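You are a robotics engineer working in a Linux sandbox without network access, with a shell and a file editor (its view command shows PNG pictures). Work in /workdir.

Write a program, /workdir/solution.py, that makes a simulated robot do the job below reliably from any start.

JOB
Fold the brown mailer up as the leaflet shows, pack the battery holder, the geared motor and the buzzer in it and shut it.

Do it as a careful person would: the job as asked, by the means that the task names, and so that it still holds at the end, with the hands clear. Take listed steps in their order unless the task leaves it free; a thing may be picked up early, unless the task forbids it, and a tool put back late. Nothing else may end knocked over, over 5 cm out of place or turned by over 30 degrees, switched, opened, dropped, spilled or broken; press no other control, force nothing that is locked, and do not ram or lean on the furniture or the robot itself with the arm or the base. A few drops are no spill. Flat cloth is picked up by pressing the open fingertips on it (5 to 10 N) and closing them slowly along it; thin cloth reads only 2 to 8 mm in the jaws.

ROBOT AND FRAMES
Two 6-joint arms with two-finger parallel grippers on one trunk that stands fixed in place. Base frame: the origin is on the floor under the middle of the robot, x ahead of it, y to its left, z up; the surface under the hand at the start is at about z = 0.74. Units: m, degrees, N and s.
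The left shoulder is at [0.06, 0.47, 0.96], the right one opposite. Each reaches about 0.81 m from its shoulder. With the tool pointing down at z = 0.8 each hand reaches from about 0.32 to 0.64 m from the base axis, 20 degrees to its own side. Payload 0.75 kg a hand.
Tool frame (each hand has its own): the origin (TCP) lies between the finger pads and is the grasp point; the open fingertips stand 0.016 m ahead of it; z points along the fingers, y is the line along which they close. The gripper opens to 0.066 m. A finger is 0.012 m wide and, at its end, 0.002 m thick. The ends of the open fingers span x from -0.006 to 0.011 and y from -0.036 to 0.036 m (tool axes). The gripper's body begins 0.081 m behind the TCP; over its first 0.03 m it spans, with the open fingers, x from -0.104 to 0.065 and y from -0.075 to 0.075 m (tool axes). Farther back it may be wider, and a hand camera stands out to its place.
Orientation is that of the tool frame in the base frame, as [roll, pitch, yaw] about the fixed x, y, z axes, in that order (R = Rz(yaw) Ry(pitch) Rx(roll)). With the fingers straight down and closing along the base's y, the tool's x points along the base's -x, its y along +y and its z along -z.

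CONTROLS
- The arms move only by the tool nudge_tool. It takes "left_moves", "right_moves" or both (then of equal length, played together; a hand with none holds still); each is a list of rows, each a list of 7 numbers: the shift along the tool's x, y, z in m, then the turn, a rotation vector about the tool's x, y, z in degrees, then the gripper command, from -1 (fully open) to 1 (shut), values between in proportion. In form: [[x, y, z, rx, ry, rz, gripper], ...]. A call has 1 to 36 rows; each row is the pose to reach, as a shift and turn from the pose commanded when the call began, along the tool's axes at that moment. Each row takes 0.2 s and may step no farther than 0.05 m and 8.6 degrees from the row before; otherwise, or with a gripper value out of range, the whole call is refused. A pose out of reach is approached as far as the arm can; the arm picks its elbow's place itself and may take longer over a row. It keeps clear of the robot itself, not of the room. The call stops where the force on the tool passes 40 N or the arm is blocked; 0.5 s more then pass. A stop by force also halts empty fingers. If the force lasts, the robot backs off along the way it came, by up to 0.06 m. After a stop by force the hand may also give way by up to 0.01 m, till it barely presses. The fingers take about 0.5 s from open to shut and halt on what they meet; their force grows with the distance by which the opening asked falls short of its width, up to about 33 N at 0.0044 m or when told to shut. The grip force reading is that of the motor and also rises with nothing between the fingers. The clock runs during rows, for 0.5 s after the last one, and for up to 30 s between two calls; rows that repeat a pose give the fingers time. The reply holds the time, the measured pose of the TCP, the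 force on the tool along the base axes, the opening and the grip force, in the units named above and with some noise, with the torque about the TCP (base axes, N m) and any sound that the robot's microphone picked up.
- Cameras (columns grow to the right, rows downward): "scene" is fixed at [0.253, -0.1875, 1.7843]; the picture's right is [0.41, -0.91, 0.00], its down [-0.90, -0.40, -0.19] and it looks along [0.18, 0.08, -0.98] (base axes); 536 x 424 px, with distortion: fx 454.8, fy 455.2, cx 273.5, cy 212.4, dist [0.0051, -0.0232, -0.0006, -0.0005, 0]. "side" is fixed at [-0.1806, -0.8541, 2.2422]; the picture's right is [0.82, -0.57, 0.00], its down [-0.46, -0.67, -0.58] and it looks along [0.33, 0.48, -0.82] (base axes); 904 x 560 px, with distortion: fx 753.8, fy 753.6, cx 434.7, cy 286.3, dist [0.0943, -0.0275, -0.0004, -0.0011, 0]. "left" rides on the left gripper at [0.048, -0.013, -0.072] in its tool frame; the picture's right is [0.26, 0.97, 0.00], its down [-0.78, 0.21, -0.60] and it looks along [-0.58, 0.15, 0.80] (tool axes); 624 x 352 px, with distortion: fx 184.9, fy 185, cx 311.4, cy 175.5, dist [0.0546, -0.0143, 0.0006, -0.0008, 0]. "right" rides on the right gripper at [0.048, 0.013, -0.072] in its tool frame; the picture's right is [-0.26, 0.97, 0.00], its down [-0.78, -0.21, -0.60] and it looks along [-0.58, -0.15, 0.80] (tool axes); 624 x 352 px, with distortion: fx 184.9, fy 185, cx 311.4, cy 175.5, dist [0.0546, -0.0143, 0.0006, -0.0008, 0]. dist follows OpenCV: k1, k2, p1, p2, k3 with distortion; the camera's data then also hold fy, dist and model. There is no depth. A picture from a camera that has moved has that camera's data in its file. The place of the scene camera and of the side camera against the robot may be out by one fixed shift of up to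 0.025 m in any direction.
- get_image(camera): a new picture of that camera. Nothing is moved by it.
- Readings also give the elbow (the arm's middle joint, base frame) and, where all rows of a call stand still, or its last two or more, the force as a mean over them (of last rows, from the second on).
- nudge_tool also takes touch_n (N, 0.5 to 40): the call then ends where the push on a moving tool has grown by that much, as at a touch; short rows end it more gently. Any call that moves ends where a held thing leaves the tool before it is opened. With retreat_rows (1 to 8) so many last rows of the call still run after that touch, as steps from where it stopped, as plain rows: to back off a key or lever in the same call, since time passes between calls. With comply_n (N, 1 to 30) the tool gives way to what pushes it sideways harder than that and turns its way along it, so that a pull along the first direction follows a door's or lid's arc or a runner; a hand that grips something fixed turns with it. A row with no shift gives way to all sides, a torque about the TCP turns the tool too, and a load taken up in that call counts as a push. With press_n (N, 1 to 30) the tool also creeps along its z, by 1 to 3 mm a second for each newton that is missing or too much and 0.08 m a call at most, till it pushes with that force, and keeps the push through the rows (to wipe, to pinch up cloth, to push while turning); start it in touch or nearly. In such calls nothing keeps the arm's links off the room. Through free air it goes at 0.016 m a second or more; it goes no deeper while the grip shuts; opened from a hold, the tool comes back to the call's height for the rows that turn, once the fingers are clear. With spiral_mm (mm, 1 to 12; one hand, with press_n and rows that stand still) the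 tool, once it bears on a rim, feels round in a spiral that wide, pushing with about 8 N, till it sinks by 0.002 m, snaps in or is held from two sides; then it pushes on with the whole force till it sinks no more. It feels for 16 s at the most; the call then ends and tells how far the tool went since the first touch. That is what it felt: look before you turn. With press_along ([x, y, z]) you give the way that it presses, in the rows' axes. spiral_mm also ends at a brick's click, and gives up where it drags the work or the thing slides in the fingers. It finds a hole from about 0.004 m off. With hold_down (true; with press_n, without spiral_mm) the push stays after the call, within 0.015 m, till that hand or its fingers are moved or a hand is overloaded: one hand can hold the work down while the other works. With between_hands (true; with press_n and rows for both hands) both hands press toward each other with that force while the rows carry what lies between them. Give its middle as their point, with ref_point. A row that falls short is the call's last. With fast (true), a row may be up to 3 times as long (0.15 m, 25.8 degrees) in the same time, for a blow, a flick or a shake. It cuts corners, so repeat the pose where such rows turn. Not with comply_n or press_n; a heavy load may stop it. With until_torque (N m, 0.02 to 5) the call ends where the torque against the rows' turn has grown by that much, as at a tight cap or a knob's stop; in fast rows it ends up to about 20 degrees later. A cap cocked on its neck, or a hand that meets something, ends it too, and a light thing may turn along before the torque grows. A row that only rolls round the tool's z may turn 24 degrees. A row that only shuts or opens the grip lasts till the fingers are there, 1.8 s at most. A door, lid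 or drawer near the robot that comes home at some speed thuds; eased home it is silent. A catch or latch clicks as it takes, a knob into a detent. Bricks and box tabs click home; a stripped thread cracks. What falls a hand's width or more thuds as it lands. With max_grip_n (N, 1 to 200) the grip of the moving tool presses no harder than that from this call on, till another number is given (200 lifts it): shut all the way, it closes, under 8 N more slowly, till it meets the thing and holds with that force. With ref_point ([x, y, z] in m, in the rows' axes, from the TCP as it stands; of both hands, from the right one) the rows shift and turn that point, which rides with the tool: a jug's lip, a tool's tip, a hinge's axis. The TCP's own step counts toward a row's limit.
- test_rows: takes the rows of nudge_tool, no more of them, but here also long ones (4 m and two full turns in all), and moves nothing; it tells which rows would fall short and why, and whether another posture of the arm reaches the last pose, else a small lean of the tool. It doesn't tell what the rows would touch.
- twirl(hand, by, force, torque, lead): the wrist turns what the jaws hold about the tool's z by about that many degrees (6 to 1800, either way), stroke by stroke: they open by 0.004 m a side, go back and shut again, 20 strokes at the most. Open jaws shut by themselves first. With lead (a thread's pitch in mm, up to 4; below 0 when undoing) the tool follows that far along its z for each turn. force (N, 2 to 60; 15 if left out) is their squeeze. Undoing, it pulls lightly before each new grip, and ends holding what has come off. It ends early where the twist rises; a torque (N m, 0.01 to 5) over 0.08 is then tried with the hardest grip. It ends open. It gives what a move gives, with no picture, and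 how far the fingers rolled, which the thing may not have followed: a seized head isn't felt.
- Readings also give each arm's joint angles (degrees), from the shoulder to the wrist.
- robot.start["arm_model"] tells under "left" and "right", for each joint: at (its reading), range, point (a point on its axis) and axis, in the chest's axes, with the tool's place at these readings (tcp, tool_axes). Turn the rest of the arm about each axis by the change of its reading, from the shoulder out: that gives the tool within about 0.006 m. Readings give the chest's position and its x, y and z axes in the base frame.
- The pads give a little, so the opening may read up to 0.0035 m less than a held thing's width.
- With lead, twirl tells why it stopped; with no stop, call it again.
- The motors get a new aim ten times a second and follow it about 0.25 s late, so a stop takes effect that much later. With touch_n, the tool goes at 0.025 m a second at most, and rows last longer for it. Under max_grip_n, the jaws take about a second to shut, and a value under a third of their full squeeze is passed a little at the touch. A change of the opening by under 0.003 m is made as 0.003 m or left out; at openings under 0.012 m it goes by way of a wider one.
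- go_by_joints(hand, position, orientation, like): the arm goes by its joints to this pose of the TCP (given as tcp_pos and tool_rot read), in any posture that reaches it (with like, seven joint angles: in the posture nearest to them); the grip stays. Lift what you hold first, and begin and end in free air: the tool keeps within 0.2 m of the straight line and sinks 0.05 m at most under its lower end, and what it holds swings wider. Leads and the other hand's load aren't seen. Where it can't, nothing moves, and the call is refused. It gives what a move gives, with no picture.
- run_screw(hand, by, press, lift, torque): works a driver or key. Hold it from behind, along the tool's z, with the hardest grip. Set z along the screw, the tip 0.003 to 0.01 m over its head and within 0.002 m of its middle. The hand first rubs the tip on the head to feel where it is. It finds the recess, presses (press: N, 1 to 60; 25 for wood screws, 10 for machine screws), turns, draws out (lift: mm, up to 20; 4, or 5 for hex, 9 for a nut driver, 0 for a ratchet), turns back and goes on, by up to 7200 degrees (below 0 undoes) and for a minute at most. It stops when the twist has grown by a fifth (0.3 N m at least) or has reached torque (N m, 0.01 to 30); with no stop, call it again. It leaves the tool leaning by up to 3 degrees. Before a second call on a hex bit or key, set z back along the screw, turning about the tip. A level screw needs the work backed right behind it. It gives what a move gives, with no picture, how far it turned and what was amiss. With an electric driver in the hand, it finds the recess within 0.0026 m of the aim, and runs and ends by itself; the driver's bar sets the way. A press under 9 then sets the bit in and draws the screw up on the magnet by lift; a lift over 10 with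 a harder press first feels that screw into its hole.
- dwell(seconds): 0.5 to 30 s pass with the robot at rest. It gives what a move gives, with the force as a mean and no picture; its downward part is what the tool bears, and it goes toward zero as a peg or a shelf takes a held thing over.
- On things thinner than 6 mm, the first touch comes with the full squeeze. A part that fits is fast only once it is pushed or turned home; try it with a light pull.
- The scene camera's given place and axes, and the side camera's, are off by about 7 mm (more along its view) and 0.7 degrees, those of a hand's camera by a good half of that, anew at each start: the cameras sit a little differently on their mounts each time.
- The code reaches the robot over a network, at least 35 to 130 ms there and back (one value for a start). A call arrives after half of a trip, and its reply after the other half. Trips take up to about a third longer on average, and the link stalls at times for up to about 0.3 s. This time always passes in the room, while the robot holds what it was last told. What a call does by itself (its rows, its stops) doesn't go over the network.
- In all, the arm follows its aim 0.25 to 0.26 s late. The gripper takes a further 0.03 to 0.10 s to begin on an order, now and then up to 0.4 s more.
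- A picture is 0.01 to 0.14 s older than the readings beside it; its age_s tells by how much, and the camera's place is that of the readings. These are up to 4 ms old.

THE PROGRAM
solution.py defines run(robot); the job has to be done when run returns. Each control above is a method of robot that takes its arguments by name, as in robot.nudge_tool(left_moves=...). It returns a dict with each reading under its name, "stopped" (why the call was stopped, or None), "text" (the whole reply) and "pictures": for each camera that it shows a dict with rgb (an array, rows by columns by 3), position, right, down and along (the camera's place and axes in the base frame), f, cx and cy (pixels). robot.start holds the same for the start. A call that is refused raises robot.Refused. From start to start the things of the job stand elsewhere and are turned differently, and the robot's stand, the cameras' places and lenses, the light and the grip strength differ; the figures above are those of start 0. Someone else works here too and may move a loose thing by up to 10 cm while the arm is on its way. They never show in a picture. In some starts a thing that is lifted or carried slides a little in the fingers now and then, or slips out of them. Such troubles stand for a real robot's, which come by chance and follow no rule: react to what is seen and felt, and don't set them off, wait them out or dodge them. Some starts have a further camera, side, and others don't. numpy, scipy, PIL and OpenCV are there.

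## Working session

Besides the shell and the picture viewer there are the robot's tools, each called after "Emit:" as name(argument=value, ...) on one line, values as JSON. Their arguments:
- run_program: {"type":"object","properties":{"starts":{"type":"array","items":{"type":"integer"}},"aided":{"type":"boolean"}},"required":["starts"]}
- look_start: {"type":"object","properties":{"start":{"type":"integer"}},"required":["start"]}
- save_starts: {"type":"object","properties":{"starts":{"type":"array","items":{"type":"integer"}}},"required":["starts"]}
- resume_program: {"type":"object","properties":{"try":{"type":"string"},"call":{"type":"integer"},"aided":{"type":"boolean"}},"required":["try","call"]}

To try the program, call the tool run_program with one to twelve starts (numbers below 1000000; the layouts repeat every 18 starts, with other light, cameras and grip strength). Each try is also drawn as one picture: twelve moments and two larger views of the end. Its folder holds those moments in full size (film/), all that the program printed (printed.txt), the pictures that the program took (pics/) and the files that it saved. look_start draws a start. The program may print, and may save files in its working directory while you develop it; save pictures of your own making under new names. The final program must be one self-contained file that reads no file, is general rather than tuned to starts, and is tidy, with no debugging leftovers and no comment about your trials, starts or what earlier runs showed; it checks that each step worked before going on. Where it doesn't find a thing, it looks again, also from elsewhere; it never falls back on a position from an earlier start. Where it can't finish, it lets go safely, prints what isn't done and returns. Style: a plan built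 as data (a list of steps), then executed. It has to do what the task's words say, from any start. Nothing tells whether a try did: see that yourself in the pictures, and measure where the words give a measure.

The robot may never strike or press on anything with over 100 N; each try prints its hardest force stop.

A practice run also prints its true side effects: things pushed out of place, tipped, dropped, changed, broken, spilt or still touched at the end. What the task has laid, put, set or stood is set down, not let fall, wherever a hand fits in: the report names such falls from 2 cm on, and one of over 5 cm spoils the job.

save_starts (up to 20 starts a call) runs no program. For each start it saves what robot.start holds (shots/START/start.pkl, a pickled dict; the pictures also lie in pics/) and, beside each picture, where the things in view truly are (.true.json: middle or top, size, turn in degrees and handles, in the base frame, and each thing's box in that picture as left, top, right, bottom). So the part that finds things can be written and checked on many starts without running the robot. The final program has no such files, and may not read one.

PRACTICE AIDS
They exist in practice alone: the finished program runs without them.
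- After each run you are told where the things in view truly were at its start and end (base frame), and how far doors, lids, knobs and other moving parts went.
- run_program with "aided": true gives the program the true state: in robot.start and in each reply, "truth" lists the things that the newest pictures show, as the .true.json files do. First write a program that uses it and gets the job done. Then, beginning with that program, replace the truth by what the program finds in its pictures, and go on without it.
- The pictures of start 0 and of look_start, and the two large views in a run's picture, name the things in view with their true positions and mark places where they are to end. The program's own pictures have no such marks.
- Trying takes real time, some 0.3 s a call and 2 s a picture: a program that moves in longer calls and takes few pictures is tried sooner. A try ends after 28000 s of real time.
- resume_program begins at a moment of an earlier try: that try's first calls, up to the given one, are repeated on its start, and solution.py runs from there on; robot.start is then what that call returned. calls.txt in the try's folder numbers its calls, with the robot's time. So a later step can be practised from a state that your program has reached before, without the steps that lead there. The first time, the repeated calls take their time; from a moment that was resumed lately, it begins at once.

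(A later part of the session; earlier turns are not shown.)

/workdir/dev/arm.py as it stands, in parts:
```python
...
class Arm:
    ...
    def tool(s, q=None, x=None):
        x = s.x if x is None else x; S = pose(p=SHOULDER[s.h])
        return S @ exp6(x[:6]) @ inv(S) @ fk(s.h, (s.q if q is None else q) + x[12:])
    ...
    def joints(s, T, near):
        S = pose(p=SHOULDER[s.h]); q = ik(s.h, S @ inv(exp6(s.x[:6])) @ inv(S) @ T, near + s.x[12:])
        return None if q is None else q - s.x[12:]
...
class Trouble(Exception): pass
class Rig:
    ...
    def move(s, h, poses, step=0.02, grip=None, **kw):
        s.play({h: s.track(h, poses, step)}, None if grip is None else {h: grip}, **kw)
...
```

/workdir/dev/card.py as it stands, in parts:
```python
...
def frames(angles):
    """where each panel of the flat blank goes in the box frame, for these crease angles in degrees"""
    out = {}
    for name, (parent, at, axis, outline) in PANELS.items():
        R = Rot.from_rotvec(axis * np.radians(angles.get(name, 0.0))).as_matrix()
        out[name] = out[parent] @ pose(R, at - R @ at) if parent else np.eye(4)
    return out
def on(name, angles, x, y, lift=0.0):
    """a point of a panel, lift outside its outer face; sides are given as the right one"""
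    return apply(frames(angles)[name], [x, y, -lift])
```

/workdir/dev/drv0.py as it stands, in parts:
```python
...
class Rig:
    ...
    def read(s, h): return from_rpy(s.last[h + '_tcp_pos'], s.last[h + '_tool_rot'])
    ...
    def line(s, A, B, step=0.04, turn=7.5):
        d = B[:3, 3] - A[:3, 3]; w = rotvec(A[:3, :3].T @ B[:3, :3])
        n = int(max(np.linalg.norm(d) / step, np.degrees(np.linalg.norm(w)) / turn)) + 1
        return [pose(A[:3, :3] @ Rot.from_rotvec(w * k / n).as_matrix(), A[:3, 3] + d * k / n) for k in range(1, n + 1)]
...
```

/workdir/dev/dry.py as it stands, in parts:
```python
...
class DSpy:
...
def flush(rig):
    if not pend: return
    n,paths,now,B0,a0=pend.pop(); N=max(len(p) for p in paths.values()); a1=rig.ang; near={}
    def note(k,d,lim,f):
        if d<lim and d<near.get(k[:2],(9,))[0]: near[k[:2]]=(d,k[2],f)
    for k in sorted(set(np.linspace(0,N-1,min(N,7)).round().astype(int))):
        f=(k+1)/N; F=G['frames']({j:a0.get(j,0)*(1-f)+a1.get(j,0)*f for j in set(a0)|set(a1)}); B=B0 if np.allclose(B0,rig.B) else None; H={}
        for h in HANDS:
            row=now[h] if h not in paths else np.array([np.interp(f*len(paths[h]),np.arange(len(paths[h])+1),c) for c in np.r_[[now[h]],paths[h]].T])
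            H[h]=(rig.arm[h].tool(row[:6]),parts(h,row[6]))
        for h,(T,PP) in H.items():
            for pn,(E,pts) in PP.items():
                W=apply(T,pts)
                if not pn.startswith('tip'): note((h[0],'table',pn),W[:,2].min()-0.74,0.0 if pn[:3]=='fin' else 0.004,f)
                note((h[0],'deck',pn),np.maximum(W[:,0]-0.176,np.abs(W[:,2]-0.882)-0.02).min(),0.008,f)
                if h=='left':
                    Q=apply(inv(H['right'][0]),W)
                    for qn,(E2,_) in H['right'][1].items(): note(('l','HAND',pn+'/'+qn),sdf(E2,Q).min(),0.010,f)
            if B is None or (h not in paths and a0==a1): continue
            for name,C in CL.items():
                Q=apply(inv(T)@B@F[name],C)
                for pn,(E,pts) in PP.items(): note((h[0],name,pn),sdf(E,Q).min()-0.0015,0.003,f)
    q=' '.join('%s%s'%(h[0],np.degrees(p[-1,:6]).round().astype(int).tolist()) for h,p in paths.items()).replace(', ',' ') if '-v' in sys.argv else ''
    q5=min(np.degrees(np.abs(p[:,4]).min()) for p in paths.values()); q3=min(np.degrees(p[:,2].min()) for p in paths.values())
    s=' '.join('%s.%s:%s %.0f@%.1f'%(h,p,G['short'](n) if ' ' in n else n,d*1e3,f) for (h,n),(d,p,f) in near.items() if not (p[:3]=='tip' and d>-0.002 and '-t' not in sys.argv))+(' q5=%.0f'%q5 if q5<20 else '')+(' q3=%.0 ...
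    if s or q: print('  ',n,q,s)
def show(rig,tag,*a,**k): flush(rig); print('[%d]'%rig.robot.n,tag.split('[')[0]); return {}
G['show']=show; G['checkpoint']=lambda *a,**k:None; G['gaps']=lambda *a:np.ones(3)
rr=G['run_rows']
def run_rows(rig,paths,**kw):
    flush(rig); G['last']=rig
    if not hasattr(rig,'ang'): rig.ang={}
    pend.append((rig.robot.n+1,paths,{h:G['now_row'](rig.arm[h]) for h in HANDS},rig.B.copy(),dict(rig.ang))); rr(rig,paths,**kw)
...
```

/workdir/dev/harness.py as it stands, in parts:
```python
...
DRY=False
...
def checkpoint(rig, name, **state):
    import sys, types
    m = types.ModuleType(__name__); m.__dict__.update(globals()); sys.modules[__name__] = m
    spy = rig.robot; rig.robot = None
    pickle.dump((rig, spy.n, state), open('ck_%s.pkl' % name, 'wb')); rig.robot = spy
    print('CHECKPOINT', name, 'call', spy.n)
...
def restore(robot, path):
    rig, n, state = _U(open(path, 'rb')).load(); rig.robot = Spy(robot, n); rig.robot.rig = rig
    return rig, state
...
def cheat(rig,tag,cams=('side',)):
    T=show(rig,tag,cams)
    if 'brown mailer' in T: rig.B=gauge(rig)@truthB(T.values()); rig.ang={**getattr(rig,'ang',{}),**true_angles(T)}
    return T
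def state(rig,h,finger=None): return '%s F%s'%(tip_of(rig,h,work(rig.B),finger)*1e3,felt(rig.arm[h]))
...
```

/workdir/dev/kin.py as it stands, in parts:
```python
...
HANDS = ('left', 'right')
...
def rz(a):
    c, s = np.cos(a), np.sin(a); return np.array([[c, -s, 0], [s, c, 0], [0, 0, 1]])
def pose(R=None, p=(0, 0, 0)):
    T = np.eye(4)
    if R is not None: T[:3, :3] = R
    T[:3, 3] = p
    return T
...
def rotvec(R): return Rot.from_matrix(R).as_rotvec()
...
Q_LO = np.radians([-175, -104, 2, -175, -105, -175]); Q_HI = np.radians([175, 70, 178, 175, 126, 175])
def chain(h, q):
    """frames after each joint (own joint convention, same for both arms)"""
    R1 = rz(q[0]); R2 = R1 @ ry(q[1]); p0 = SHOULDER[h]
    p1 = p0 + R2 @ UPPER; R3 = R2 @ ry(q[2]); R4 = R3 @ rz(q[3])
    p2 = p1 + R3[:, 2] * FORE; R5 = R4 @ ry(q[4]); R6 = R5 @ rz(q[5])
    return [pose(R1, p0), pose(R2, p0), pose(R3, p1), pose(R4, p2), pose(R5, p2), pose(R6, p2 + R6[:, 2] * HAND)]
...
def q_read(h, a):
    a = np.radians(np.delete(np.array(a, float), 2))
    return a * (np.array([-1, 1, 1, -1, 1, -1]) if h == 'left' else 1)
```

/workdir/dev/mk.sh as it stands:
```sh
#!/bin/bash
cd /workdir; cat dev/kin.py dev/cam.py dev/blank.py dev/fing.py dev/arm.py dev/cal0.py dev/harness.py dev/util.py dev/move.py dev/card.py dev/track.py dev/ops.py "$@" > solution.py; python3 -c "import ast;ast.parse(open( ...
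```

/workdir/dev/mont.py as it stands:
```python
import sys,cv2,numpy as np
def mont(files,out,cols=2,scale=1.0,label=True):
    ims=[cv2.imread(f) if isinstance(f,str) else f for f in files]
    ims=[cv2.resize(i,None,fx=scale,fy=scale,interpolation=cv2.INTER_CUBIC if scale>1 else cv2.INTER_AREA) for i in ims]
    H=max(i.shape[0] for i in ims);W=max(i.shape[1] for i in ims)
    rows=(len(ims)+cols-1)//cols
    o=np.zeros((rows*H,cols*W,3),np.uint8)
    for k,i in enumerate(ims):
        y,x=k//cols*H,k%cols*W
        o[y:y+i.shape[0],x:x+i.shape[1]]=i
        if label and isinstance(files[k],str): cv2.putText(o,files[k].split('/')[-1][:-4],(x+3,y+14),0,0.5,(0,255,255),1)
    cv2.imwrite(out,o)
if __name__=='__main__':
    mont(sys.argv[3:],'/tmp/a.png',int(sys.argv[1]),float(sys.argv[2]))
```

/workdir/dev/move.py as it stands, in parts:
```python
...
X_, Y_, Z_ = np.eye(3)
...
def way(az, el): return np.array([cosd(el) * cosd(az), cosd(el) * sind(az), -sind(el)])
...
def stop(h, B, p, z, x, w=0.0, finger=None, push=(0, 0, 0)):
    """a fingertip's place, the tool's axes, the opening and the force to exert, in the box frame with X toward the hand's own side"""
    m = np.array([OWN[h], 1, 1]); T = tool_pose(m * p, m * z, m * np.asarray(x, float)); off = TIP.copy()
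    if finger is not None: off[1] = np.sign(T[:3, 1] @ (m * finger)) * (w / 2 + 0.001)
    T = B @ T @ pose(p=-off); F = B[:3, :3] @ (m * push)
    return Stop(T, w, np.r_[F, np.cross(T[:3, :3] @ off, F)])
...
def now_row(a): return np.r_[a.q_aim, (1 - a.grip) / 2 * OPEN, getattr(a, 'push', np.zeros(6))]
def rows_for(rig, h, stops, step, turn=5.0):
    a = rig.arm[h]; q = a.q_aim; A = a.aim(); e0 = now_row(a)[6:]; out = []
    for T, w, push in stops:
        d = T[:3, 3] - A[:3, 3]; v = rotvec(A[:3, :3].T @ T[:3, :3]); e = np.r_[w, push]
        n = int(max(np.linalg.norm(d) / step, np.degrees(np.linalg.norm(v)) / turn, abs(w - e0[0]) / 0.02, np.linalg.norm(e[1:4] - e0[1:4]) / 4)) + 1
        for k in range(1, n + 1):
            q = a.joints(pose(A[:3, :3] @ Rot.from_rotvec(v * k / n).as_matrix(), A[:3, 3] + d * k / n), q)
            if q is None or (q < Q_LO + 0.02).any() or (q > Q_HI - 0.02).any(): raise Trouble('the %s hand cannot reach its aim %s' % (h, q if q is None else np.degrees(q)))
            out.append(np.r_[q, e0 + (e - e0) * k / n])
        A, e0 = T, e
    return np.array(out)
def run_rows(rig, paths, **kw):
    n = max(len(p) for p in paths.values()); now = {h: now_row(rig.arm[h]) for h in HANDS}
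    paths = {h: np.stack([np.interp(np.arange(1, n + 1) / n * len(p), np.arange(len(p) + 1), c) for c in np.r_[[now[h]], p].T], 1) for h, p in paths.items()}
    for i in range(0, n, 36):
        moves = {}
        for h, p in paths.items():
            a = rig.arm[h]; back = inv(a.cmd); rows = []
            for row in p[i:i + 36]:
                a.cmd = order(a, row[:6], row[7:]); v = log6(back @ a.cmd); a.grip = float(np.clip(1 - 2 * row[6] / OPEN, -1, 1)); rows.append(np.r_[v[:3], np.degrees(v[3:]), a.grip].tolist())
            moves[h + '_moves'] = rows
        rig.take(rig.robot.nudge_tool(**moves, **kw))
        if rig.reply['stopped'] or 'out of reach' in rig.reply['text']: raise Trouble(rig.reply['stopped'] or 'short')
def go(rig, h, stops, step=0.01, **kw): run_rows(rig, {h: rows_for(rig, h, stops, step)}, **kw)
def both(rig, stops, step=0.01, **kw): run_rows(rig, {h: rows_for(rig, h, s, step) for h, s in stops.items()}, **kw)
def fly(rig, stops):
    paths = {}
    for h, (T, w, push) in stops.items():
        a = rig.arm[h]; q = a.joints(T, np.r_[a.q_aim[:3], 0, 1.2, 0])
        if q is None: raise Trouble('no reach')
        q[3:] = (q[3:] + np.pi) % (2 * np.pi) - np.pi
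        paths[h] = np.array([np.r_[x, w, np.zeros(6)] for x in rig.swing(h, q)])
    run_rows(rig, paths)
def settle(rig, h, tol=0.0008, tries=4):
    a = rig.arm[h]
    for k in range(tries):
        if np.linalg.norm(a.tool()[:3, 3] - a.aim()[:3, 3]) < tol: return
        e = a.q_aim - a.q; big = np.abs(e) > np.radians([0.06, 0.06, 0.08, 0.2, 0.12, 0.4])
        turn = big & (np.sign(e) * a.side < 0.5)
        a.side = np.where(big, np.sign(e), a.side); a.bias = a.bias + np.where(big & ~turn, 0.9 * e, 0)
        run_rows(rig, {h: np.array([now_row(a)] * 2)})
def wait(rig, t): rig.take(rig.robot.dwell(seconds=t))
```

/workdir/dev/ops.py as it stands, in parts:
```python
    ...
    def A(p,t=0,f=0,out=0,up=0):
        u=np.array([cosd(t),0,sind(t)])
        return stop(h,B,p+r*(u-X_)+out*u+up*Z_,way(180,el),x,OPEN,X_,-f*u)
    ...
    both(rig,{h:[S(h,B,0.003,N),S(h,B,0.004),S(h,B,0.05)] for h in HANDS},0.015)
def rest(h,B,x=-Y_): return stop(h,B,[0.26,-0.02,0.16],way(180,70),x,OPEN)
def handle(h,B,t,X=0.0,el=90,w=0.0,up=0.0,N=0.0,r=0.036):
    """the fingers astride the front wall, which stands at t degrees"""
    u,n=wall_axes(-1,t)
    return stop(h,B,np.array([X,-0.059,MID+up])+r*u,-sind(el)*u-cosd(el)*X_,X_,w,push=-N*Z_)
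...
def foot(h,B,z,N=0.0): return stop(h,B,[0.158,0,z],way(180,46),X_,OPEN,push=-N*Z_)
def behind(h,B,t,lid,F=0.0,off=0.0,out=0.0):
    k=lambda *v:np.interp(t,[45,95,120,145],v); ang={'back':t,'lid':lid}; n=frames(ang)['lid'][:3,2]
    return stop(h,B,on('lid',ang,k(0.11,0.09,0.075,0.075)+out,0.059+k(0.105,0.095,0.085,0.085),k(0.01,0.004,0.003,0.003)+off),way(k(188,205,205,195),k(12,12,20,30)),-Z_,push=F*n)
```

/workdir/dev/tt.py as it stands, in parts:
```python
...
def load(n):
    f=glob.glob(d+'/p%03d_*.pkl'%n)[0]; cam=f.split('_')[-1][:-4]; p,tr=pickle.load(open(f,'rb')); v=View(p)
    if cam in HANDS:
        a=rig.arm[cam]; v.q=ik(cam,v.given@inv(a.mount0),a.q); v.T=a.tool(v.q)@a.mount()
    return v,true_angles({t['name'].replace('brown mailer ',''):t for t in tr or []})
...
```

Emit:
resume_program(try="039_start14", call=127, aided=true)

```text
start 14: the program ran to its end; ended at 314 s after 21 calls; force stops 0; side effects: none; picture: runs/040_start14/film.png
truly, at the start (base frame, m): brown mailer middle [0.309, -0.025, 0.741], turned -104.0 degrees; battery holder middle [0.396, 0.338, 0.749], turned 33.0 degrees; brown mailer inside top [0.313, -0.026, 0.743], turned -104.0 degrees; geared motor middle [0.352, -0.459, 0.749], turned 122.0 degrees; buzzer middle [0.489, -0.262, 0.748], turned 80.0 degrees; brown mailer left outer wall middle [0.341, 0.104, 0.741], turned to -0.0 degrees (shut 90.0, open 0.0); brown mailer left back ear middle [0.428, 0.071, 0.741], turned to 0.0 degrees (shut 90.0, open 0.0); brown mailer left wall top middle [0.35, 0.14, 0.741], turned to 0.0 degrees (shut 90.0, open 0.0); brown mailer left front ear middle [0.25, 0.115, 0.741], turned to -0.0 degrees (shut 90.0, open 0.0); brown mailer right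 back ear middle [0.368, -0.165, 0.741], turned to 0.0 degrees (shut 90.0, open 0.0); brown mailer back wall middle [0.399, -0.047, 0.741], turned to -0.0 degrees (shut 90.0, open 0.0); brown mailer left inner wall middle [0.359, 0.176, 0.741], turned to 0.0 degrees (shut 90.0, open 0.0); brown mailer right lid wing middle [0.461, -0.179, 0.741], turned to 0.0 degrees (shut 90.0, open 0.0); brown mailer right inner wall middle [0.259, -0.225, 0.741], turned to 0.0 degrees (shut 90.0, open 0.0); brown mailer front wall middle [0.219, -0.002, 0.741], turned to 0.0 degrees (shut 90.0, open 0.0); brown mailer right wall top middle [0.268, -0.189, 0.741], turned to 0.0 degrees (shut 90.0, open 0.0)
truly, at the end (base frame, m): brown mailer middle [0.348, 0.007, 0.742], turned -88.0 degrees; battery holder middle [0.421, 0.413, 0.749], turned 35.0 degrees; brown mailer inside top [0.352, 0.008, 0.743], turned -88.0 degrees; geared motor middle [0.352, -0.459, 0.749], turned 122.0 degrees; buzzer middle [0.489, -0.262, 0.748], turned 80.0 degrees; brown mailer left wall top middle [0.341, 0.177, 0.742], turned to 0.5 degrees (shut 90.0, open 0.0); brown mailer left outer wall middle [0.342, 0.14, 0.741], turned to -0.0 degrees (shut 90.0, open 0.0); brown mailer left inner wall middle [0.339, 0.214, 0.742], turned to 0.0 degrees (shut 90.0, open 0.0); brown mailer left back ear middle [0.406, 0.131, 0.774], turned to -0.9 degrees (shut 90.0, open 0.0); brown mailer left front ear middle [0.277, 0.126, 0.773], turned to -6.2 degrees (shut 90.0, open 0.0); brown mailer left lid wing middle [0.4, 0.122, 0.866], turned to 0.0 degrees (shut 90.0, open 0.0); brown mailer right lid wing middle [0.409, -0.103, 0.866], turned to 0.5 degrees (shut 90.0, open 0.0); brown mailer right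 back ear middle [0.415, -0.111, 0.774], turned to -0.9 degrees (shut 90.0, open 0.0); brown mailer right inner wall middle [0.356, -0.199, 0.742], turned to -0.0 degrees (shut 90.0, open 0.0); brown mailer right wall top middle [0.355, -0.162, 0.742], turned to 0.1 degrees (shut 90.0, open 0.0); brown mailer right outer wall middle [0.353, -0.125, 0.742], turned to 0.0 degrees (shut 90.0, open 0.0)
truly, parts that move: brown mailer left outer wall turns from 90 (shut) to 0 (open) degrees: -0 at the start, -0 to 2.1 on the way, -0 at the end; brown mailer left back ear turns from 90 (shut) to 0 (open) degrees: 0 at the start, -9.1 to 0 on the way, -0.9 at the end; brown mailer left wall top turns from 90 (shut) to 0 (open) degrees: 0 at the start, 0 to 0.5 on the way, 0.5 at the end; brown mailer left front ear turns from 90 (shut) to 0 (open) degrees: -0 at the start, -6.2 to -0 on the way, -6.2 at the end; brown mailer right back ear turns from 90 (shut) to 0 (open) degrees: 0 at the start, -9.1 to 0.1 on the way, -0.9 at the end; brown mailer back wall turns from 90 (shut) to 0 (open) degrees: -0 at the start, -0 to 104.5 on the way, 84.3 at the end; brown mailer left inner wall turns from 90 (shut) to 0 (open) degrees: 0 at the start, 0 to 0 on the way, 0 at the end; brown mailer right lid wing turns from 90 (shut) to 0 (open) degrees: 0 at the start, 0 to 8.1 on the way, 0.5 at the end
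[132] held: M[0.349, 0.005, 0.742] -88.0 t0 Bk=41.1 LFE=-6.2 LWT=0.3 lid=12.9 RLW=0.8 tuck=0.9
[134] 70 [95.2 83.1 92.7] F[-3.1 -2.3  3.3]: M[0.349, 0.005, 0.745] -88.0 t2 Bk=72.3 LBE=-1.4 LFE=-6.2 LOW=2.1 LWT=0.5 lid=15.6 RLW=8.1 ROW=0.2
[136] 100 [85.5 35.2 88.9] F[-2.9 -1.   1.1]: M[0.349, 0.005, 0.742] -88.0 t0 Bk=104.5 LBE=-1.4 LFE=-6.2 LWT=0.5 lid=15.8 RLW=1.6 ROW=0.2
[138] 120 [72.8  8.3 71.4] F[-1.2 -1.1 -0.2]: M[0.349, 0.005, 0.742] -88.0 t0 LBE=-1.4 LFE=-6.2 LWT=0.5 lid=16.1 RFE=-6.2 RLW=1.5 ROW=0.2
[140] 135 [72.2 -3.9 62.6] F[-0.3  0.5 -3.7]: M[0.349, 0.005, 0.742] -88.0 t0 LBE=-2.1 LFE=-6.2 LWT=0.5 lid=18.6 RBE=-1.4 RFE=-6.2 RLW=1.5
[142] 146 [72.6 -6.7 58.1] F[-0.6  2.1 -9.6]: M[0.349, 0.005, 0.741] -88.0 t0 LBE=-5.1 LFE=-6.2 LWT=0.5 lid=22.1 RBE=-4.7 RFE=-6.2 RLW=0.6
[148] free: M[0.348, 0.007, 0.742] -88.0 t0 LBE=-0.9 LFE=-6.2 LWT=0.5 RBE=-0.9 RLW=0.5
CHECKPOINT walls call 148
```

```bash
cd /workdir; cat dev/v.py; python3 dev/v.py 040 3 2 134 138 142 147 148; ls runs/040_start14 runs/040_start14/film
```

```text
# usage: v.py RUNPREFIX cols scale n1 n2 ... (call numbers; a-b for range)
import sys,glob,pickle,os;sys.path.insert(0,'/workdir/dev')
from mont import *
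if os.path.exists('/tmp/a.png'): os.remove('/tmp/a.png')
d=sorted(glob.glob('/workdir/runs/'+sys.argv[1]+'*'))[-1]; ims=[]
for a in sys.argv[4:]:
    cam=''
    if ':' in a: a,cam=a.split(':')
    r=a.split('-')
    for n in range(int(r[0]),int(r[-1])+1):
        for f in glob.glob(d+'/p%03d_%s*.pkl'%(n,cam)):
            p,_=pickle.load(open(f,'rb')); im=p['rgb'][...,::-1].copy()
            if 'side' in f or 'scene' in f:
                X=np.array([0.36,0,0.8])-p['position']; u=p['f']*np.array([X@p['right'],X@p['down']])/(X@p['along'])+[p['cx'],p['cy']]
                k=1.25*p['f']/(X@p['along'])/500; im=cv2.warpAffine(im,np.array([[k*.64,0,u[0]-312*k*.64],[0,k*.64,u[1]-176*k*.64]]),(624,352),flags=cv2.WARP_INVERSE_MAP|cv2.INTER_CUBIC)
                im=(255*(im/255.)**0.8).astype(np.uint8)
            cv2.putText(im,f.split('/')[-1][1:-4],(3,18),0,0.7,(0,0,255),2); ims.append(im)
mont(ims,'/tmp/a.png',int(sys.argv[2]),float(sys.argv[3]))
runs/040_start14:
calls.txt
ck_walls.pkl
film
film.png
log.pkl
p132_side.pkl
p134_side.pkl
p136_side.pkl
p138_side.pkl
p140_side.pkl
p142_side.pkl
p147_side.pkl
p148_scene.pkl
pics
printed.txt
solution.py
texts.txt

runs/040_start14/film:
00_232s.png
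01_244s.png
02_244s.png
03_259s.png
04_259s.png
05_273s.png
06_273s.png
07_307s.png
08_307s.png
09_314s.png
10_314s.png
11_314s.png
```

View /tmp/a.png

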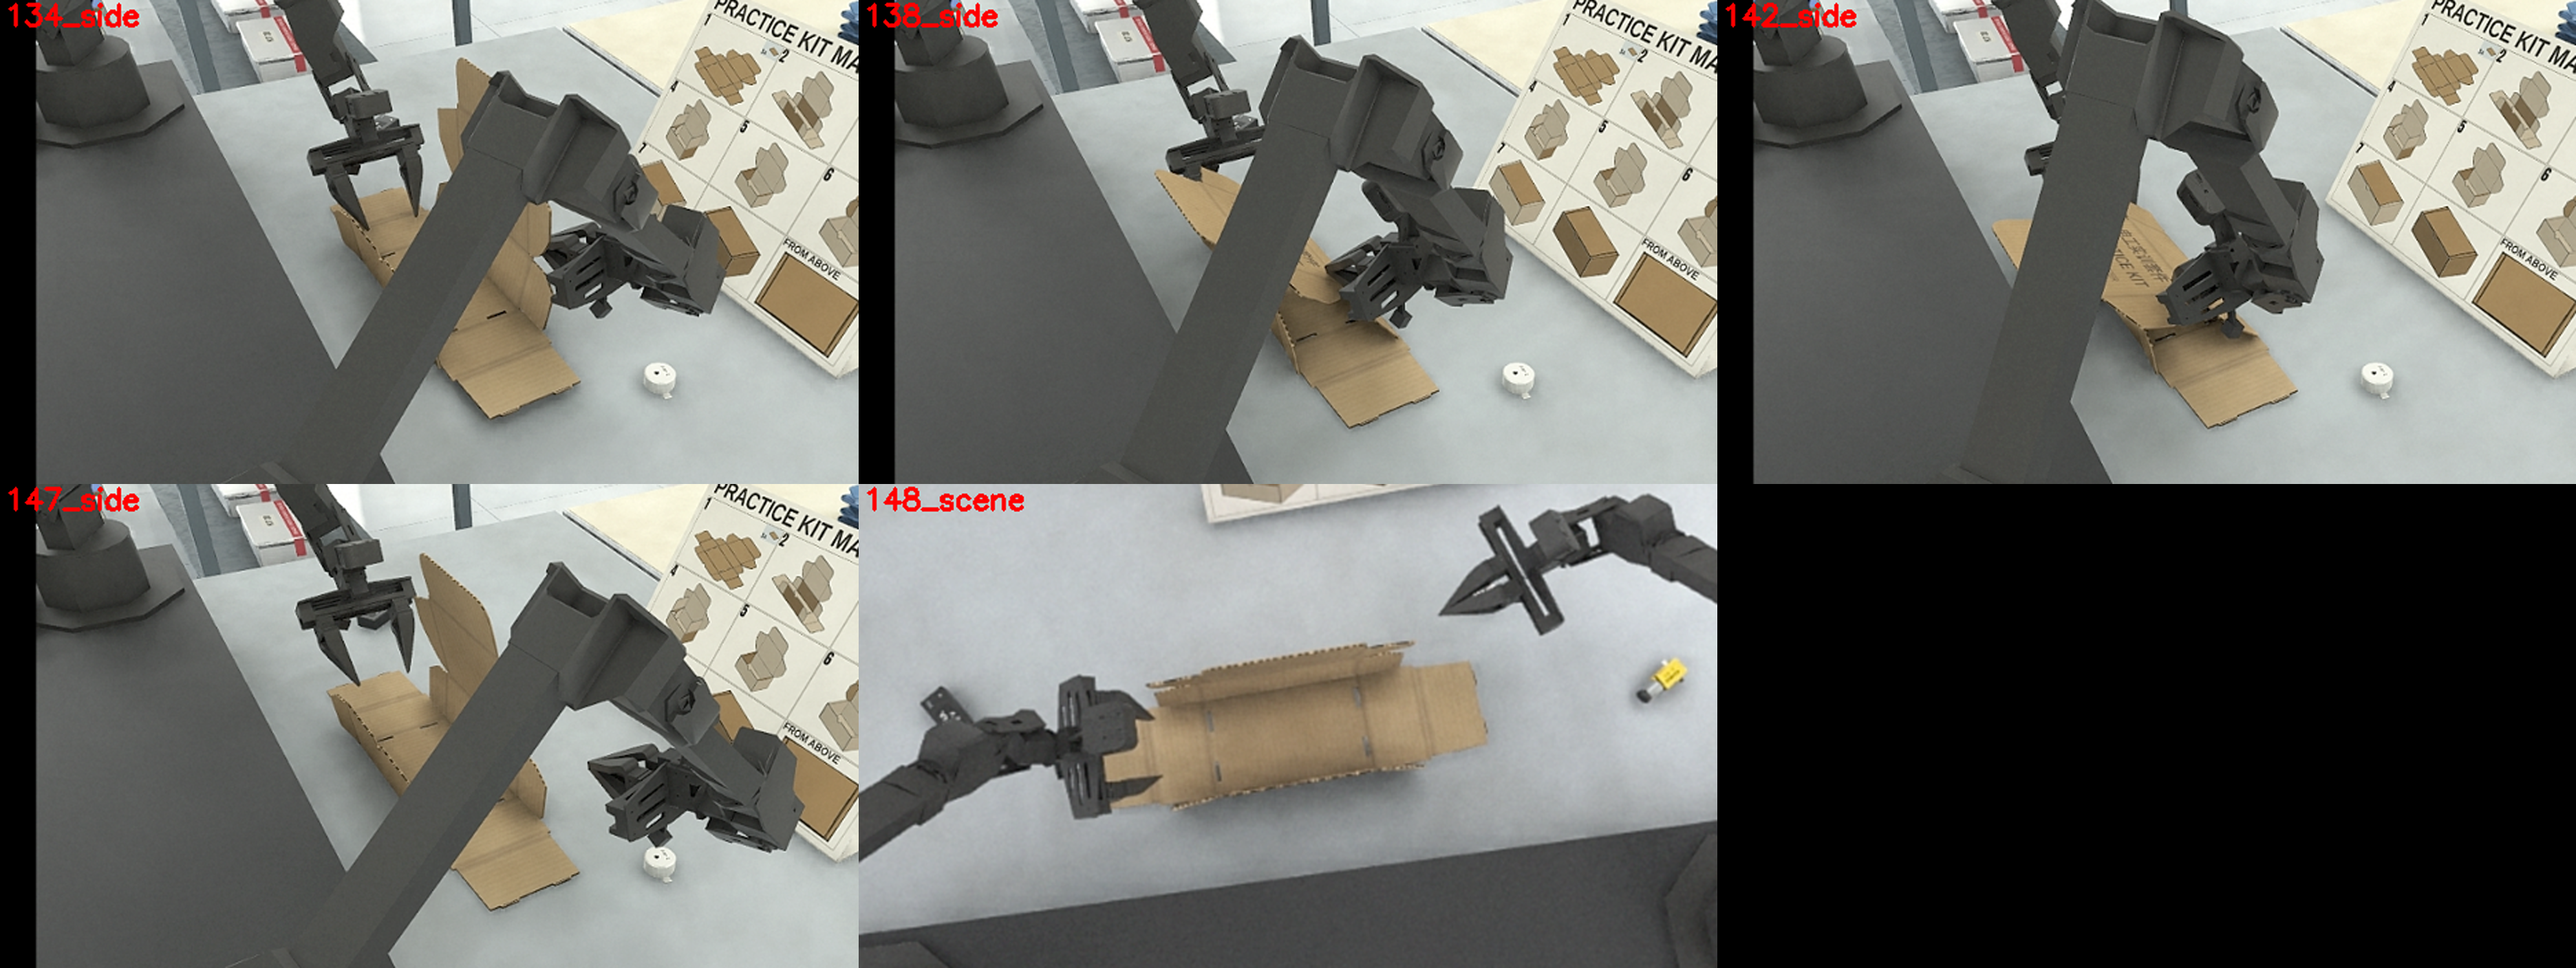

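```bash
cd /workdir
cat >> dev/ops.py <<'E'
def nudge(h,B,wall,w,t,F=0.0,off=0.0,out=0.0):
    """the shut fingers on the outside of an ear that stands at t degrees, its wall at w"""
    s=1 if wall=='back' else -1; name='right %s ear'%wall; ang={wall:w,name:t}
    p=on(name,ang,0.133,s*0.097,np.interp(t,[0,30,90,150],[0.009,0.005,0.0005,0.004])+off)
    return stop(h,B,p+out*X_,way(180,25),-Y_,push=F*frames(ang)[name][:3,2])
E
cat > dev/exp25.py <<'E'
def run(robot):
    rig,st=restore(robot,'/workdir/runs/040_start14/ck_walls.pkl'); rig.ang['back']=84.3; ALL=('side','scene')
    for f,b in (('right','left'),('left','right')):
        B=rig.B; A=rig.ang
        fly(rig,{b:foot(b,B,0.05),f:nudge(f,B,'back',A['back'],0,0,0.012,0.06)})
        go(rig,b,[foot(b,B,0.012)],0.025); go(rig,b,[foot(b,B,0.005),foot(b,B,0.004,22)],0.004); cheat(rig,'held'); B=rig.B; A=rig.ang
        for wall in ('back','front'):
            n='%s %s ear'%(f,wall); E=lambda *a:nudge(f,B,wall,A[wall],*a); t0=A.get(n,0)
            go(rig,f,[E(t0,0,0.012,0.04),E(t0,0,0.012)],0.025)
            for t in (50,100,150):
                go(rig,f,[E(u,3) for u in np.linspace(t0,t,5)[1:]],0.008); t0=A[n]=t
                if DRY or t==150: show(rig,'%d '%t+state(rig,f),(f,))
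            wait(rig,30); go(rig,f,[E(u) for u in (135,120,100,80)]+[E(80,0,0,0.07)],0.02); A[n]=90
        go(rig,b,[foot(b,B,0.005),foot(b,B,0.05)],0.015); cheat(rig,'free',ALL+(f,))
    checkpoint(rig,'ears')
E
dev/mk.sh dev/exp25.py; python3 dev/dry.py
```

```text
   149   q5=0
[151] held
[153] 50 
   154  r.rail:RW 2@1.0
[154] 100 
   155  r.rail:RW -10@1.0
[155] 150 
   157  r.rail:RW -5@0.1
[159] 50 
[160] 100 
[161] 150 
[164] free
   165  r.fin-:table -54@0.4 l.fin+:table -47@0.7 q5=0
[167] held
[169] 50 
   170  l.rail:LW 3@1.0
[170] 100 
   171  l.rail:LW -10@1.0
[171] 150 
   173  l.rail:LW -5@0.1
[175] 50 
[176] 100 
[177] 150 
[180] free
```

```bash
cd /workdir; python3 - <<'E'
s=open('dev/move.py').read()
i=s.index('def rows_for'); j=s.index('def run_rows')
s=s[:i]+'''def line(a, q, A, T, n):
    """joint aims for n even steps from pose A to T; the hand rolls the long way round where the short one passes its limit"""
    d = T[:3, 3] - A[:3, 3]; lean = Rot.align_vectors([T[:3, 2]], [A[:3, 2]])[0].as_rotvec(); out = []
    roll = rotvec((Rot.from_rotvec(lean).as_matrix() @ A[:3, :3]).T @ T[:3, :3])[2]; share = np.arange(1, n + 1) / n
    for k in share:
        q = a.joints(pose(Rot.from_rotvec(lean * k).as_matrix() @ A[:3, :3] @ rz(roll * k), A[:3, 3] + d * k), q)
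        if q is None: raise Trouble('the %s hand cannot reach its aim' % a.h)
        out.append(q)
    out = np.array(out); out[:, 5] -= share * 2 * np.pi * np.round(q[5] / (2 * np.pi))
    if (out < Q_LO + 0.02).any() or (out > Q_HI - 0.02).any(): raise Trouble('the %s hand cannot reach its aim %s' % (a.h, np.degrees(out[-1])))
    return out
def rows_for(rig, h, stops, step, turn=6.0):
    a = rig.arm[h]; q = a.q_aim; e0 = now_row(a)[6:]; out = []
    for T, w, push in stops:
        A = a.tool(q); e = np.r_[w, push]; first = rotvec(A[:3, :3].T @ a.tool(line(a, q, A, T, 8)[0])[:3, :3])
        n = int(max(np.linalg.norm(T[:3, 3] - A[:3, 3]) / step, 8 * np.degrees(np.linalg.norm(first)) / turn, abs(w - e0[0]) / 0.02, np.linalg.norm(e[1:4] - e0[1:4]) / 4)) + 1
        for k, q in enumerate(line(a, q, A, T, n), 1): out.append(np.r_[q, e0 + (e - e0) * k / n])
        e0 = e
    return np.array(out)
'''+s[j:]
i=s.index('def fly'); j=s.index('def settle')
s=s[:i]+'''def fly(rig, stops): both(rig, {h: s if isinstance(s, list) else [s] for h, s in stops.items()}, 0.03)
'''+s[j:]
open('dev/move.py','w').write(s)
E
sed -i 's/p+out\*X_,way(180,25)/p+out*X_,way(180-s*t*0.08,25)/' dev/ops.py
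sed -i 's/fly(rig,{b:foot(b,B,0.05),f:nudge(f,B,.back.,A\[.back.\],0,0,0.012,0.06)})/fly(rig,{b:rest(b,B,X_),f:rest(f,B)}); fly(rig,{b:foot(b,B,0.05),f:nudge(f,B,"back",A["back"],0,0,0.012,0.06)})/' dev/exp25.py
sed -i 's/way(180,70),x,OPEN)/way(180,50),x,OPEN)/; s/\[0.26,-0.02,0.16\]/[0.24,0,0.11]/' dev/ops.py
dev/mk.sh dev/exp25.py; python3 dev/dry.py | grep -v '^\['
```

```text
(no output)
```

Emit:
resume_program(try="040_start14", call=148, aided=true)

```text
start 14: the program crashed; ended at 456 s after 36 calls; force stops 0; side effects: homework box right side is still touched; picture: runs/041_start14/film.png
truly, at the start (base frame, m): brown mailer middle [0.309, -0.025, 0.741], turned -104.0 degrees; battery holder middle [0.396, 0.338, 0.749], turned 33.0 degrees; brown mailer inside top [0.313, -0.026, 0.743], turned -104.0 degrees; geared motor middle [0.352, -0.459, 0.749], turned 122.0 degrees; buzzer middle [0.489, -0.262, 0.748], turned 80.0 degrees; brown mailer left outer wall middle [0.341, 0.104, 0.741], turned to -0.0 degrees (shut 90.0, open 0.0); brown mailer left back ear middle [0.428, 0.071, 0.741], turned to 0.0 degrees (shut 90.0, open 0.0); brown mailer left wall top middle [0.35, 0.14, 0.741], turned to 0.0 degrees (shut 90.0, open 0.0); brown mailer left front ear middle [0.25, 0.115, 0.741], turned to -0.0 degrees (shut 90.0, open 0.0); brown mailer right back ear middle [0.368, -0.165, 0.741], turned to 0.0 degrees (shut 90.0, open 0.0); brown mailer back wall middle [0.399, -0.047, 0.741], turned to -0.0 degrees (shut 90.0, open 0.0); brown mailer left inner wall middle [0.359, 0.176, 0.741], turned to 0.0 degrees (shut 90.0, open 0.0); brown mailer right lid wing middle [0.461, -0.179, 0.741], turned to 0.0 degrees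 (shut 90.0, open 0.0); brown mailer right inner wall middle [0.259, -0.225, 0.741], turned to 0.0 degrees (shut 90.0, open 0.0); brown mailer front wall middle [0.219, -0.002, 0.741], turned to 0.0 degrees (shut 90.0, open 0.0); brown mailer right wall top middle [0.268, -0.189, 0.741], turned to 0.0 degrees (shut 90.0, open 0.0)
truly, at the end (base frame, m): brown mailer middle [0.365, 0.009, 0.742], turned -83.0 degrees; battery holder middle [0.421, 0.413, 0.749], turned 35.0 degrees; brown mailer inside top [0.369, 0.009, 0.743], turned -83.0 degrees; geared motor middle [0.352, -0.459, 0.749], turned 122.0 degrees; buzzer middle [0.489, -0.262, 0.748], turned 80.0 degrees; brown mailer right wall top middle [0.386, -0.16, 0.742], turned to 1.3 degrees (shut 90.0, open 0.0); brown mailer right outer wall middle [0.381, -0.123, 0.741], turned to -0.1 degrees (shut 90.0, open 0.0); brown mailer right inner wall middle [0.39, -0.196, 0.743], turned to 1.2 degrees (shut 90.0, open 0.0); brown mailer left front ear middle [0.286, 0.121, 0.774], turned to -6.1 degrees (shut 90.0, open 0.0); brown mailer right front ear middle [0.322, -0.118, 0.774], turned to 7.5 degrees (shut 90.0, open 0.0); brown mailer right back ear middle [0.442, -0.104, 0.774], turned to -0.7 degrees (shut 90.0, open 0.0); brown mailer left wall top middle [0.345, 0.178, 0.742], turned to 1.2 degrees (shut 90.0, open 0.0); brown mailer left inner wall middle [0.34, 0.214, 0.743], turned to 1.2 degrees (shut 90.0, open 0.0); brown mailer left outer wall middle [0.349, 0.14, 0.742], turned to -0.0 degrees (shut 90.0, open 0.0); brown mailer right lid wing middle [0.437, -0.095, 0.866], turned to 0.5 degrees (shut 90.0, open 0.0); brown mailer left back ear middle [0.412, 0.137, 0.774], turned to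 0.8 degrees (shut 90.0, open 0.0)
truly, parts that move: brown mailer left outer wall turns from 90 (shut) to 0 (open) degrees: -0 at the start, -5.5 to 2.3 on the way, -0 at the end; brown mailer left back ear turns from 90 (shut) to 0 (open) degrees: 0 at the start, -9.1 to 14.2 on the way, 0.8 at the end; brown mailer left wall top turns from 90 (shut) to 0 (open) degrees: 0 at the start, 0 to 3.2 on the way, 1.2 at the end; brown mailer left front ear turns from 90 (shut) to 0 (open) degrees: -0 at the start, -6.2 to -0 on the way, -6.1 at the end; brown mailer right back ear turns from 90 (shut) to 0 (open) degrees: 0 at the start, -9.1 to 14.8 on the way, -0.7 at the end; brown mailer back wall turns from 90 (shut) to 0 (open) degrees: -0 at the start, -0 to 134.8 on the way, 134.8 at the end; brown mailer left inner wall turns from 90 (shut) to 0 (open) degrees: 0 at the start, 0 to 1.2 on the way, 1.2 at the end; brown mailer right lid wing turns from 90 (shut) to 0 (open) degrees: 0 at the start, 0 to 8.1 on the way, 0.5 at the end
[153] held: M[0.349, 0.006, 0.742] -88.0 t0 LBE=-0.9 LFE=-6.2 LWT=0.5 RBE=-0.9 RLW=0.5
[158] 150 [70.2 49.3 45.7] F[ 1.1  4.1 -3.4]: M[0.348, 0.006, 0.742] -88.0 t0 Bk=134.7 LBE=-1.4 LFE=-6.2 LWT=0.8 RBE=0.3 RLW=0.5 ROW=-0.2 RWT=1.3
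[165] 150 [ 59.6 -50.1  41.3] F[1.  0.  0.4]: M[0.364, 0.008, 0.743] -83.0 t1 F=119.6 LBE=-1.3 LFE=-6.2 LOW=0.8 LWT=1.0 RBE=0.9 RFE=8.0 ROW=-3.2 RWT=2.0
[171] free: M[0.365, 0.008, 0.742] -83.0 t0 LBE=-1.3 LFE=-6.1 LWT=1.0 RBE=0.9 RFE=7.5 RIW=1.3 RWT=1.2
[176] held: M[0.366, 0.009, 0.742] -83.0 t0 LBE=-1.3 LWT=1.0 RBE=0.9 RFE=7.5 RIW=1.3 RLW=0.5 RWT=1.2
[181] 150 [68.7 51.  44.7] F[-0.5 -2.4 -1.5]: M[0.366, 0.009, 0.742] -83.0 t0 Bk=134.8 LWT=1.3 RBE=-0.8 RFE=7.5 RIW=1.3 RLW=0.5 RWT=1.3
   [184] left hand out of reach, approached as far as the arm can: row 5 (row 5: the arm would meet the robot's body; short by 0.009 m and 0.0 degrees)
Traceback (most recent call last):
  File "solution.py", line 689, in run
    go(rig,f,[E(t0,0,0.012,0.04),E(t0,0,0.012)],0.025)
    ~~^^^^^^^^^^^^^^^^^^^^^^^^^^^^^^^^^^^^^^^^^^^^^^^^
  File "solution.py", line 465, in go
    def go(rig, h, stops, step=0.01, **kw): run_rows(rig, {h: rows_for(rig, h, stops, step)}, **kw)
                                            ~~~~~~~~^^^^^^^^^^^^^^^^^^^^^^^^^^^^^^^^^^^^^^^^^^^^^^^
  File "solution.py", line 464, in run_rows
    if rig.reply['stopped'] or 'out of reach' in rig.reply['text']: raise Trouble(rig.reply['stopped'] or 'short')
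                                                                    ^^^^^^^^^^^^^^^^^^^^^^^^^^^^^^^^^^^^^^^^^^^^^^
<run_path>.Trouble: short
```

```bash
cd /workdir
python3 - <<'E'
import pickle,sys,numpy as np
sys.path.insert(0,'dev'); from kin import *
np.set_printoptions(precision=3,suppress=True)
L=pickle.load(open('runs/041_start14/log.pkl','rb'))
for e in L[-1:]:
    d=e['left']; q=q_read('left',d['q']); print(np.degrees(q),np.degrees(d['cmd']))
    for qq in (q,d['cmd']):
        c=chain('left',qq); print([x[:3,3] for x in c[2:]])
for e in L:
    for h in HANDS:
        c=chain(h,q_read(h,e[h]['q']))
        if c[3][0,3]<0.29: print(e[h]['n'],h,c[3][:3,3],c[2][:3,3])
E
grep -A3 '^\[184\]' runs/041_start14/texts.txt | cut -c1-300
```

```text
[ -32.2   35.8  147.7 -128.9   64.9   91.6] [ -41.286   34.53   142.752 -135.903   61.972   87.458]
[array([0.25 , 0.351, 1.168]), array([0.234, 0.36 , 0.869]), array([0.234, 0.36 , 0.869]), array([0.251, 0.184, 0.777])]
[array([0.225, 0.325, 1.173]), array([0.236, 0.316, 0.873]), array([0.236, 0.316, 0.873]), array([0.253, 0.137, 0.786])]
161 right [ 0.26  -0.319  0.868] [ 0.24  -0.334  1.167]
184 left [0.234 0.36  0.869] [0.25  0.351 1.168]
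[184] clock: 456.0
left_tcp_pos: [0.25, 0.1839, 0.7773]
left_tool_rot: [-117.3, -1.4, -173.9]
left_ft_force: [1.6, -2.1, 3.9]
```

```bash
cd /workdir; python3 - <<'E'
s=open('dev/dry.py').read()
s=s.replace("            H[h]=(rig","            wr=G['chain'](h,row[:6])[3][:3,3]; note((h[0],'DECK','wrist'),np.hypot(max(wr[0]-0.176,0),max(abs(wr[2]-0.882)-0.02,0))-0.07,0.012,f)\n            H[h]=(rig")
open('dev/dry.py','w').write(s)
s=open('dev/ops.py').read()
i=s.index('def nudge')
s=s[:i]+'''def nudge(h,B,wall,w,t,F=0.0,off=0.0,out=0.0):
    """the shut fingers on the outside of an ear that stands at t degrees, its wall at w"""
    s=1 if wall=='back' else -1; name='right %s ear'%wall; ang={wall:w,name:t}
    p=on(name,ang,0.138,s*0.0705,np.interp(t,[0,30,90,150],[0.009,0.005,0.0005,0.004])+off)
    return stop(h,B,p+out*X_+out*0.6*Z_,way(180-t*0.08 if s>0 else 192,40),-Y_,push=F*frames(ang)[name][:3,2])
'''
open('dev/ops.py','w').write(s)
E
sed -i 's/if DRY or t==150/if DRY or t==150 or f=="right"/' dev/exp25.py
dev/mk.sh dev/exp25.py; python3 dev/dry.py | grep -v '^\['
```

```text
   156  r.block:RW 1@1.0
   159  r.fin+:RFE -3@1.0
   160  r.fin+:RFE -3@0.2
   162  r.root+:RBE 0@0.6 r.hump:RW -3@1.0
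   164  r.root+:RBE 0@0.2 r.hump:RW 2@0.1
   173  l.block:LW 2@1.0
   176  l.fin-:LFE -3@1.0
   177  l.fin-:LFE -3@0.2
   178  l.fin-:LFE -1@0.1
   179  l.root-:LBE 0@0.6 l.hump:LW -3@1.0
   181  l.root-:LBE 0@0.2 l.hump:LW 2@0.1
```

```bash
cd /workdir; sed -i 's/else 192,40)/else 186,38)/' dev/ops.py; dev/mk.sh dev/exp25.py; python3 dev/dry.py | grep -v '^\['
```

```text
   156  r.block:RW 2@1.0
   159  r.fin+:RFE -1@1.0
   160  r.fin+:RFE -1@0.2
   162  r.hump:RW 1@1.0
   173  l.block:LW 2@1.0
   176  l.fin-:LFE -1@1.0
   177  l.fin-:LFE -1@0.2
   179  l.hump:LW 1@1.0
```

Emit:
resume_program(try="040_start14", call=148, aided=true)

```text
start 14: the program ran to its end; ended at 503 s after 50 calls; force stops 0; side effects: none; picture: runs/042_start14/film.png
truly, at the start (base frame, m): brown mailer middle [0.309, -0.025, 0.741], turned -104.0 degrees; battery holder middle [0.396, 0.338, 0.749], turned 33.0 degrees; brown mailer inside top [0.313, -0.026, 0.743], turned -104.0 degrees; geared motor middle [0.352, -0.459, 0.749], turned 122.0 degrees; buzzer middle [0.489, -0.262, 0.748], turned 80.0 degrees; brown mailer left outer wall middle [0.341, 0.104, 0.741], turned to -0.0 degrees (shut 90.0, open 0.0); brown mailer left back ear middle [0.428, 0.071, 0.741], turned to 0.0 degrees (shut 90.0, open 0.0); brown mailer left wall top middle [0.35, 0.14, 0.741], turned to 0.0 degrees (shut 90.0, open 0.0); brown mailer left front ear middle [0.25, 0.115, 0.741], turned to -0.0 degrees (shut 90.0, open 0.0); brown mailer right back ear middle [0.368, -0.165, 0.741], turned to 0.0 degrees (shut 90.0, open 0.0); brown mailer back wall middle [0.399, -0.047, 0.741], turned to -0.0 degrees (shut 90.0, open 0.0); brown mailer left inner wall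 middle [0.359, 0.176, 0.741], turned to 0.0 degrees (shut 90.0, open 0.0); brown mailer right lid wing middle [0.461, -0.179, 0.741], turned to 0.0 degrees (shut 90.0, open 0.0); brown mailer right inner wall middle [0.259, -0.225, 0.741], turned to 0.0 degrees (shut 90.0, open 0.0); brown mailer front wall middle [0.219, -0.002, 0.741], turned to 0.0 degrees (shut 90.0, open 0.0); brown mailer right wall top middle [0.268, -0.189, 0.741], turned to 0.0 degrees (shut 90.0, open 0.0)
truly, at the end (base frame, m): brown mailer middle [0.35, 0.007, 0.742], turned -87.0 degrees; battery holder middle [0.421, 0.413, 0.749], turned 35.0 degrees; brown mailer inside top [0.354, 0.007, 0.743], turned -87.0 degrees; geared motor middle [0.352, -0.459, 0.749], turned 122.0 degrees; buzzer middle [0.489, -0.262, 0.748], turned 80.0 degrees; brown mailer right wall top middle [0.358, -0.163, 0.742], turned to 0.5 degrees (shut 90.0, open 0.0); brown mailer right outer wall middle [0.356, -0.126, 0.742], turned to -0.0 degrees (shut 90.0, open 0.0); brown mailer left wall top middle [0.343, 0.176, 0.742], turned to 0.6 degrees (shut 90.0, open 0.0); brown mailer left inner wall middle [0.341, 0.213, 0.742], turned to -0.0 degrees (shut 90.0, open 0.0); brown mailer right inner wall middle [0.36, -0.2, 0.742], turned to -0.0 degrees (shut 90.0, open 0.0); brown mailer right front ear middle [0.316, -0.086, 0.778], turned to 99.0 degrees (shut 90.0, open 0.0); brown mailer left outer wall middle [0.344, 0.139, 0.741], turned to 0.0 degrees (shut 90.0, open 0.0); brown mailer right back ear middle [0.394, -0.087, 0.779], turned to 89.6 degrees (shut 90.0, open 0.0); brown mailer left front ear middle [0.308, 0.098, 0.778], turned to 93.5 degrees (shut 90.0, open 0.0); brown mailer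 left back ear middle [0.386, 0.102, 0.779], turned to 91.8 degrees (shut 90.0, open 0.0); brown mailer right lid wing middle [0.425, -0.102, 0.866], turned to 0.3 degrees (shut 90.0, open 0.0)
truly, parts that move: brown mailer left outer wall turns from 90 (shut) to 0 (open) degrees: -0 at the start, -0.1 to 0.5 on the way, 0 at the end; brown mailer left back ear turns from 90 (shut) to 0 (open) degrees: 0 at the start, -0.9 to 153.3 on the way, 91.8 at the end; brown mailer left wall top turns from 90 (shut) to 0 (open) degrees: 0 at the start, 0 to 0.7 on the way, 0.6 at the end; brown mailer left front ear turns from 90 (shut) to 0 (open) degrees: -0 at the start, -6.2 to 155.9 on the way, 93.5 at the end; brown mailer right back ear turns from 90 (shut) to 0 (open) degrees: 0 at the start, -0.9 to 149.8 on the way, 89.6 at the end; brown mailer back wall turns from 90 (shut) to 0 (open) degrees: -0 at the start, -0 to 79.8 on the way, 78.4 at the end; brown mailer left inner wall turns from 90 (shut) to 0 (open) degrees: 0 at the start, 0 to 0 on the way, -0 at the end; brown mailer right lid wing turns from 90 (shut) to 0 (open) degrees: 0 at the start, 0 to 0.5 on the way, 0.3 at the end
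[153] held: M[0.349, 0.006, 0.742] -88.0 t0 LBE=-0.9 LFE=-6.2 LWT=0.6 RBE=-0.9 RLW=0.5
[156] 50 [122.6  23.   13.3] F[-0.9 -0.1  3. ]: M[0.349, 0.006, 0.742] -88.0 t0 LBE=-0.9 LFE=-6.2 LWT=0.7 RBE=61.1 RFE=-6.2 RLW=0.5
[158] 100 [86.2 14.2 16.9] F[0.8 1.  1.5]: M[0.349, 0.006, 0.742] -88.0 t0 Bk=79.8 LBE=-0.9 LFE=-6.2 LWT=0.7 RBE=105.1 RFE=-6.2 RLW=0.5
[160] 150 [60.  34.6 16.6] F[1.8 0.2 0.4]: M[0.349, 0.006, 0.742] -88.0 t0 Bk=77.7 LBE=-0.9 LFE=-6.2 LWT=0.7 RBE=149.8 RFE=-6.2 RLW=0.5
[165] 50 [125.5 -31.7  14.4] F[-1.3 -3.   5. ]: M[0.349, 0.006, 0.742] -87.0 t0 LBE=-0.9 LFE=-6.2 LWT=0.7 RBE=89.6 RFE=50.8
[167] 100 [ 85.5 -21.8  17.4] F[-2.7 -4.   3.5]: M[0.349, 0.006, 0.742] -87.0 t0 F=82.2 LBE=-0.9 LFE=-6.2 LWT=0.7 RBE=89.6 RFE=110.9
[169] 150 [ 57.7 -41.2  12.5] F[-3.6 -4.8  6.4]: M[0.349, 0.006, 0.742] -87.0 t1 Bk=78.5 F=80.0 LBE=-0.9 LFE=-6.2 LOW=0.5 LWT=0.7 RBE=89.6 RFE=164.8
[175] free: M[0.349, 0.005, 0.742] -88.0 t0 LBE=-0.9 LFE=-6.1 LWT=0.7 RBE=89.6 RFE=99.1
[180] held: M[0.35, 0.006, 0.741] -88.0 t0 LBE=-0.9 LWT=0.7 RBE=89.6 RFE=99.1 RLW=0.3 RWT=0.4
[185] 150 [59.8 35.9 15.5] F[-0.5  2.4  4.2]: M[0.35, 0.006, 0.741] -87.0 t0 Bk=77.5 LBE=153.0 LFE=-6.1 LWT=0.7 RBE=89.6 RFE=99.1 RWT=0.4
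[192] 150 [ 58.3 -37.1  13.9] F[-3.7  2.8  4.8]: M[0.35, 0.006, 0.743] -87.0 t1 Bk=78.4 F=80.2 LBE=91.8 LFE=155.5 LWT=0.6 RBE=89.6 RFE=99.0 ROW=0.7 RWT=0.4
[198] free: M[0.35, 0.007, 0.742] -87.0 t0 LBE=91.8 LFE=93.5 LWT=0.6 RBE=89.6 RFE=99.0 RLW=0.3 RWT=0.5
CHECKPOINT ears call 198
```

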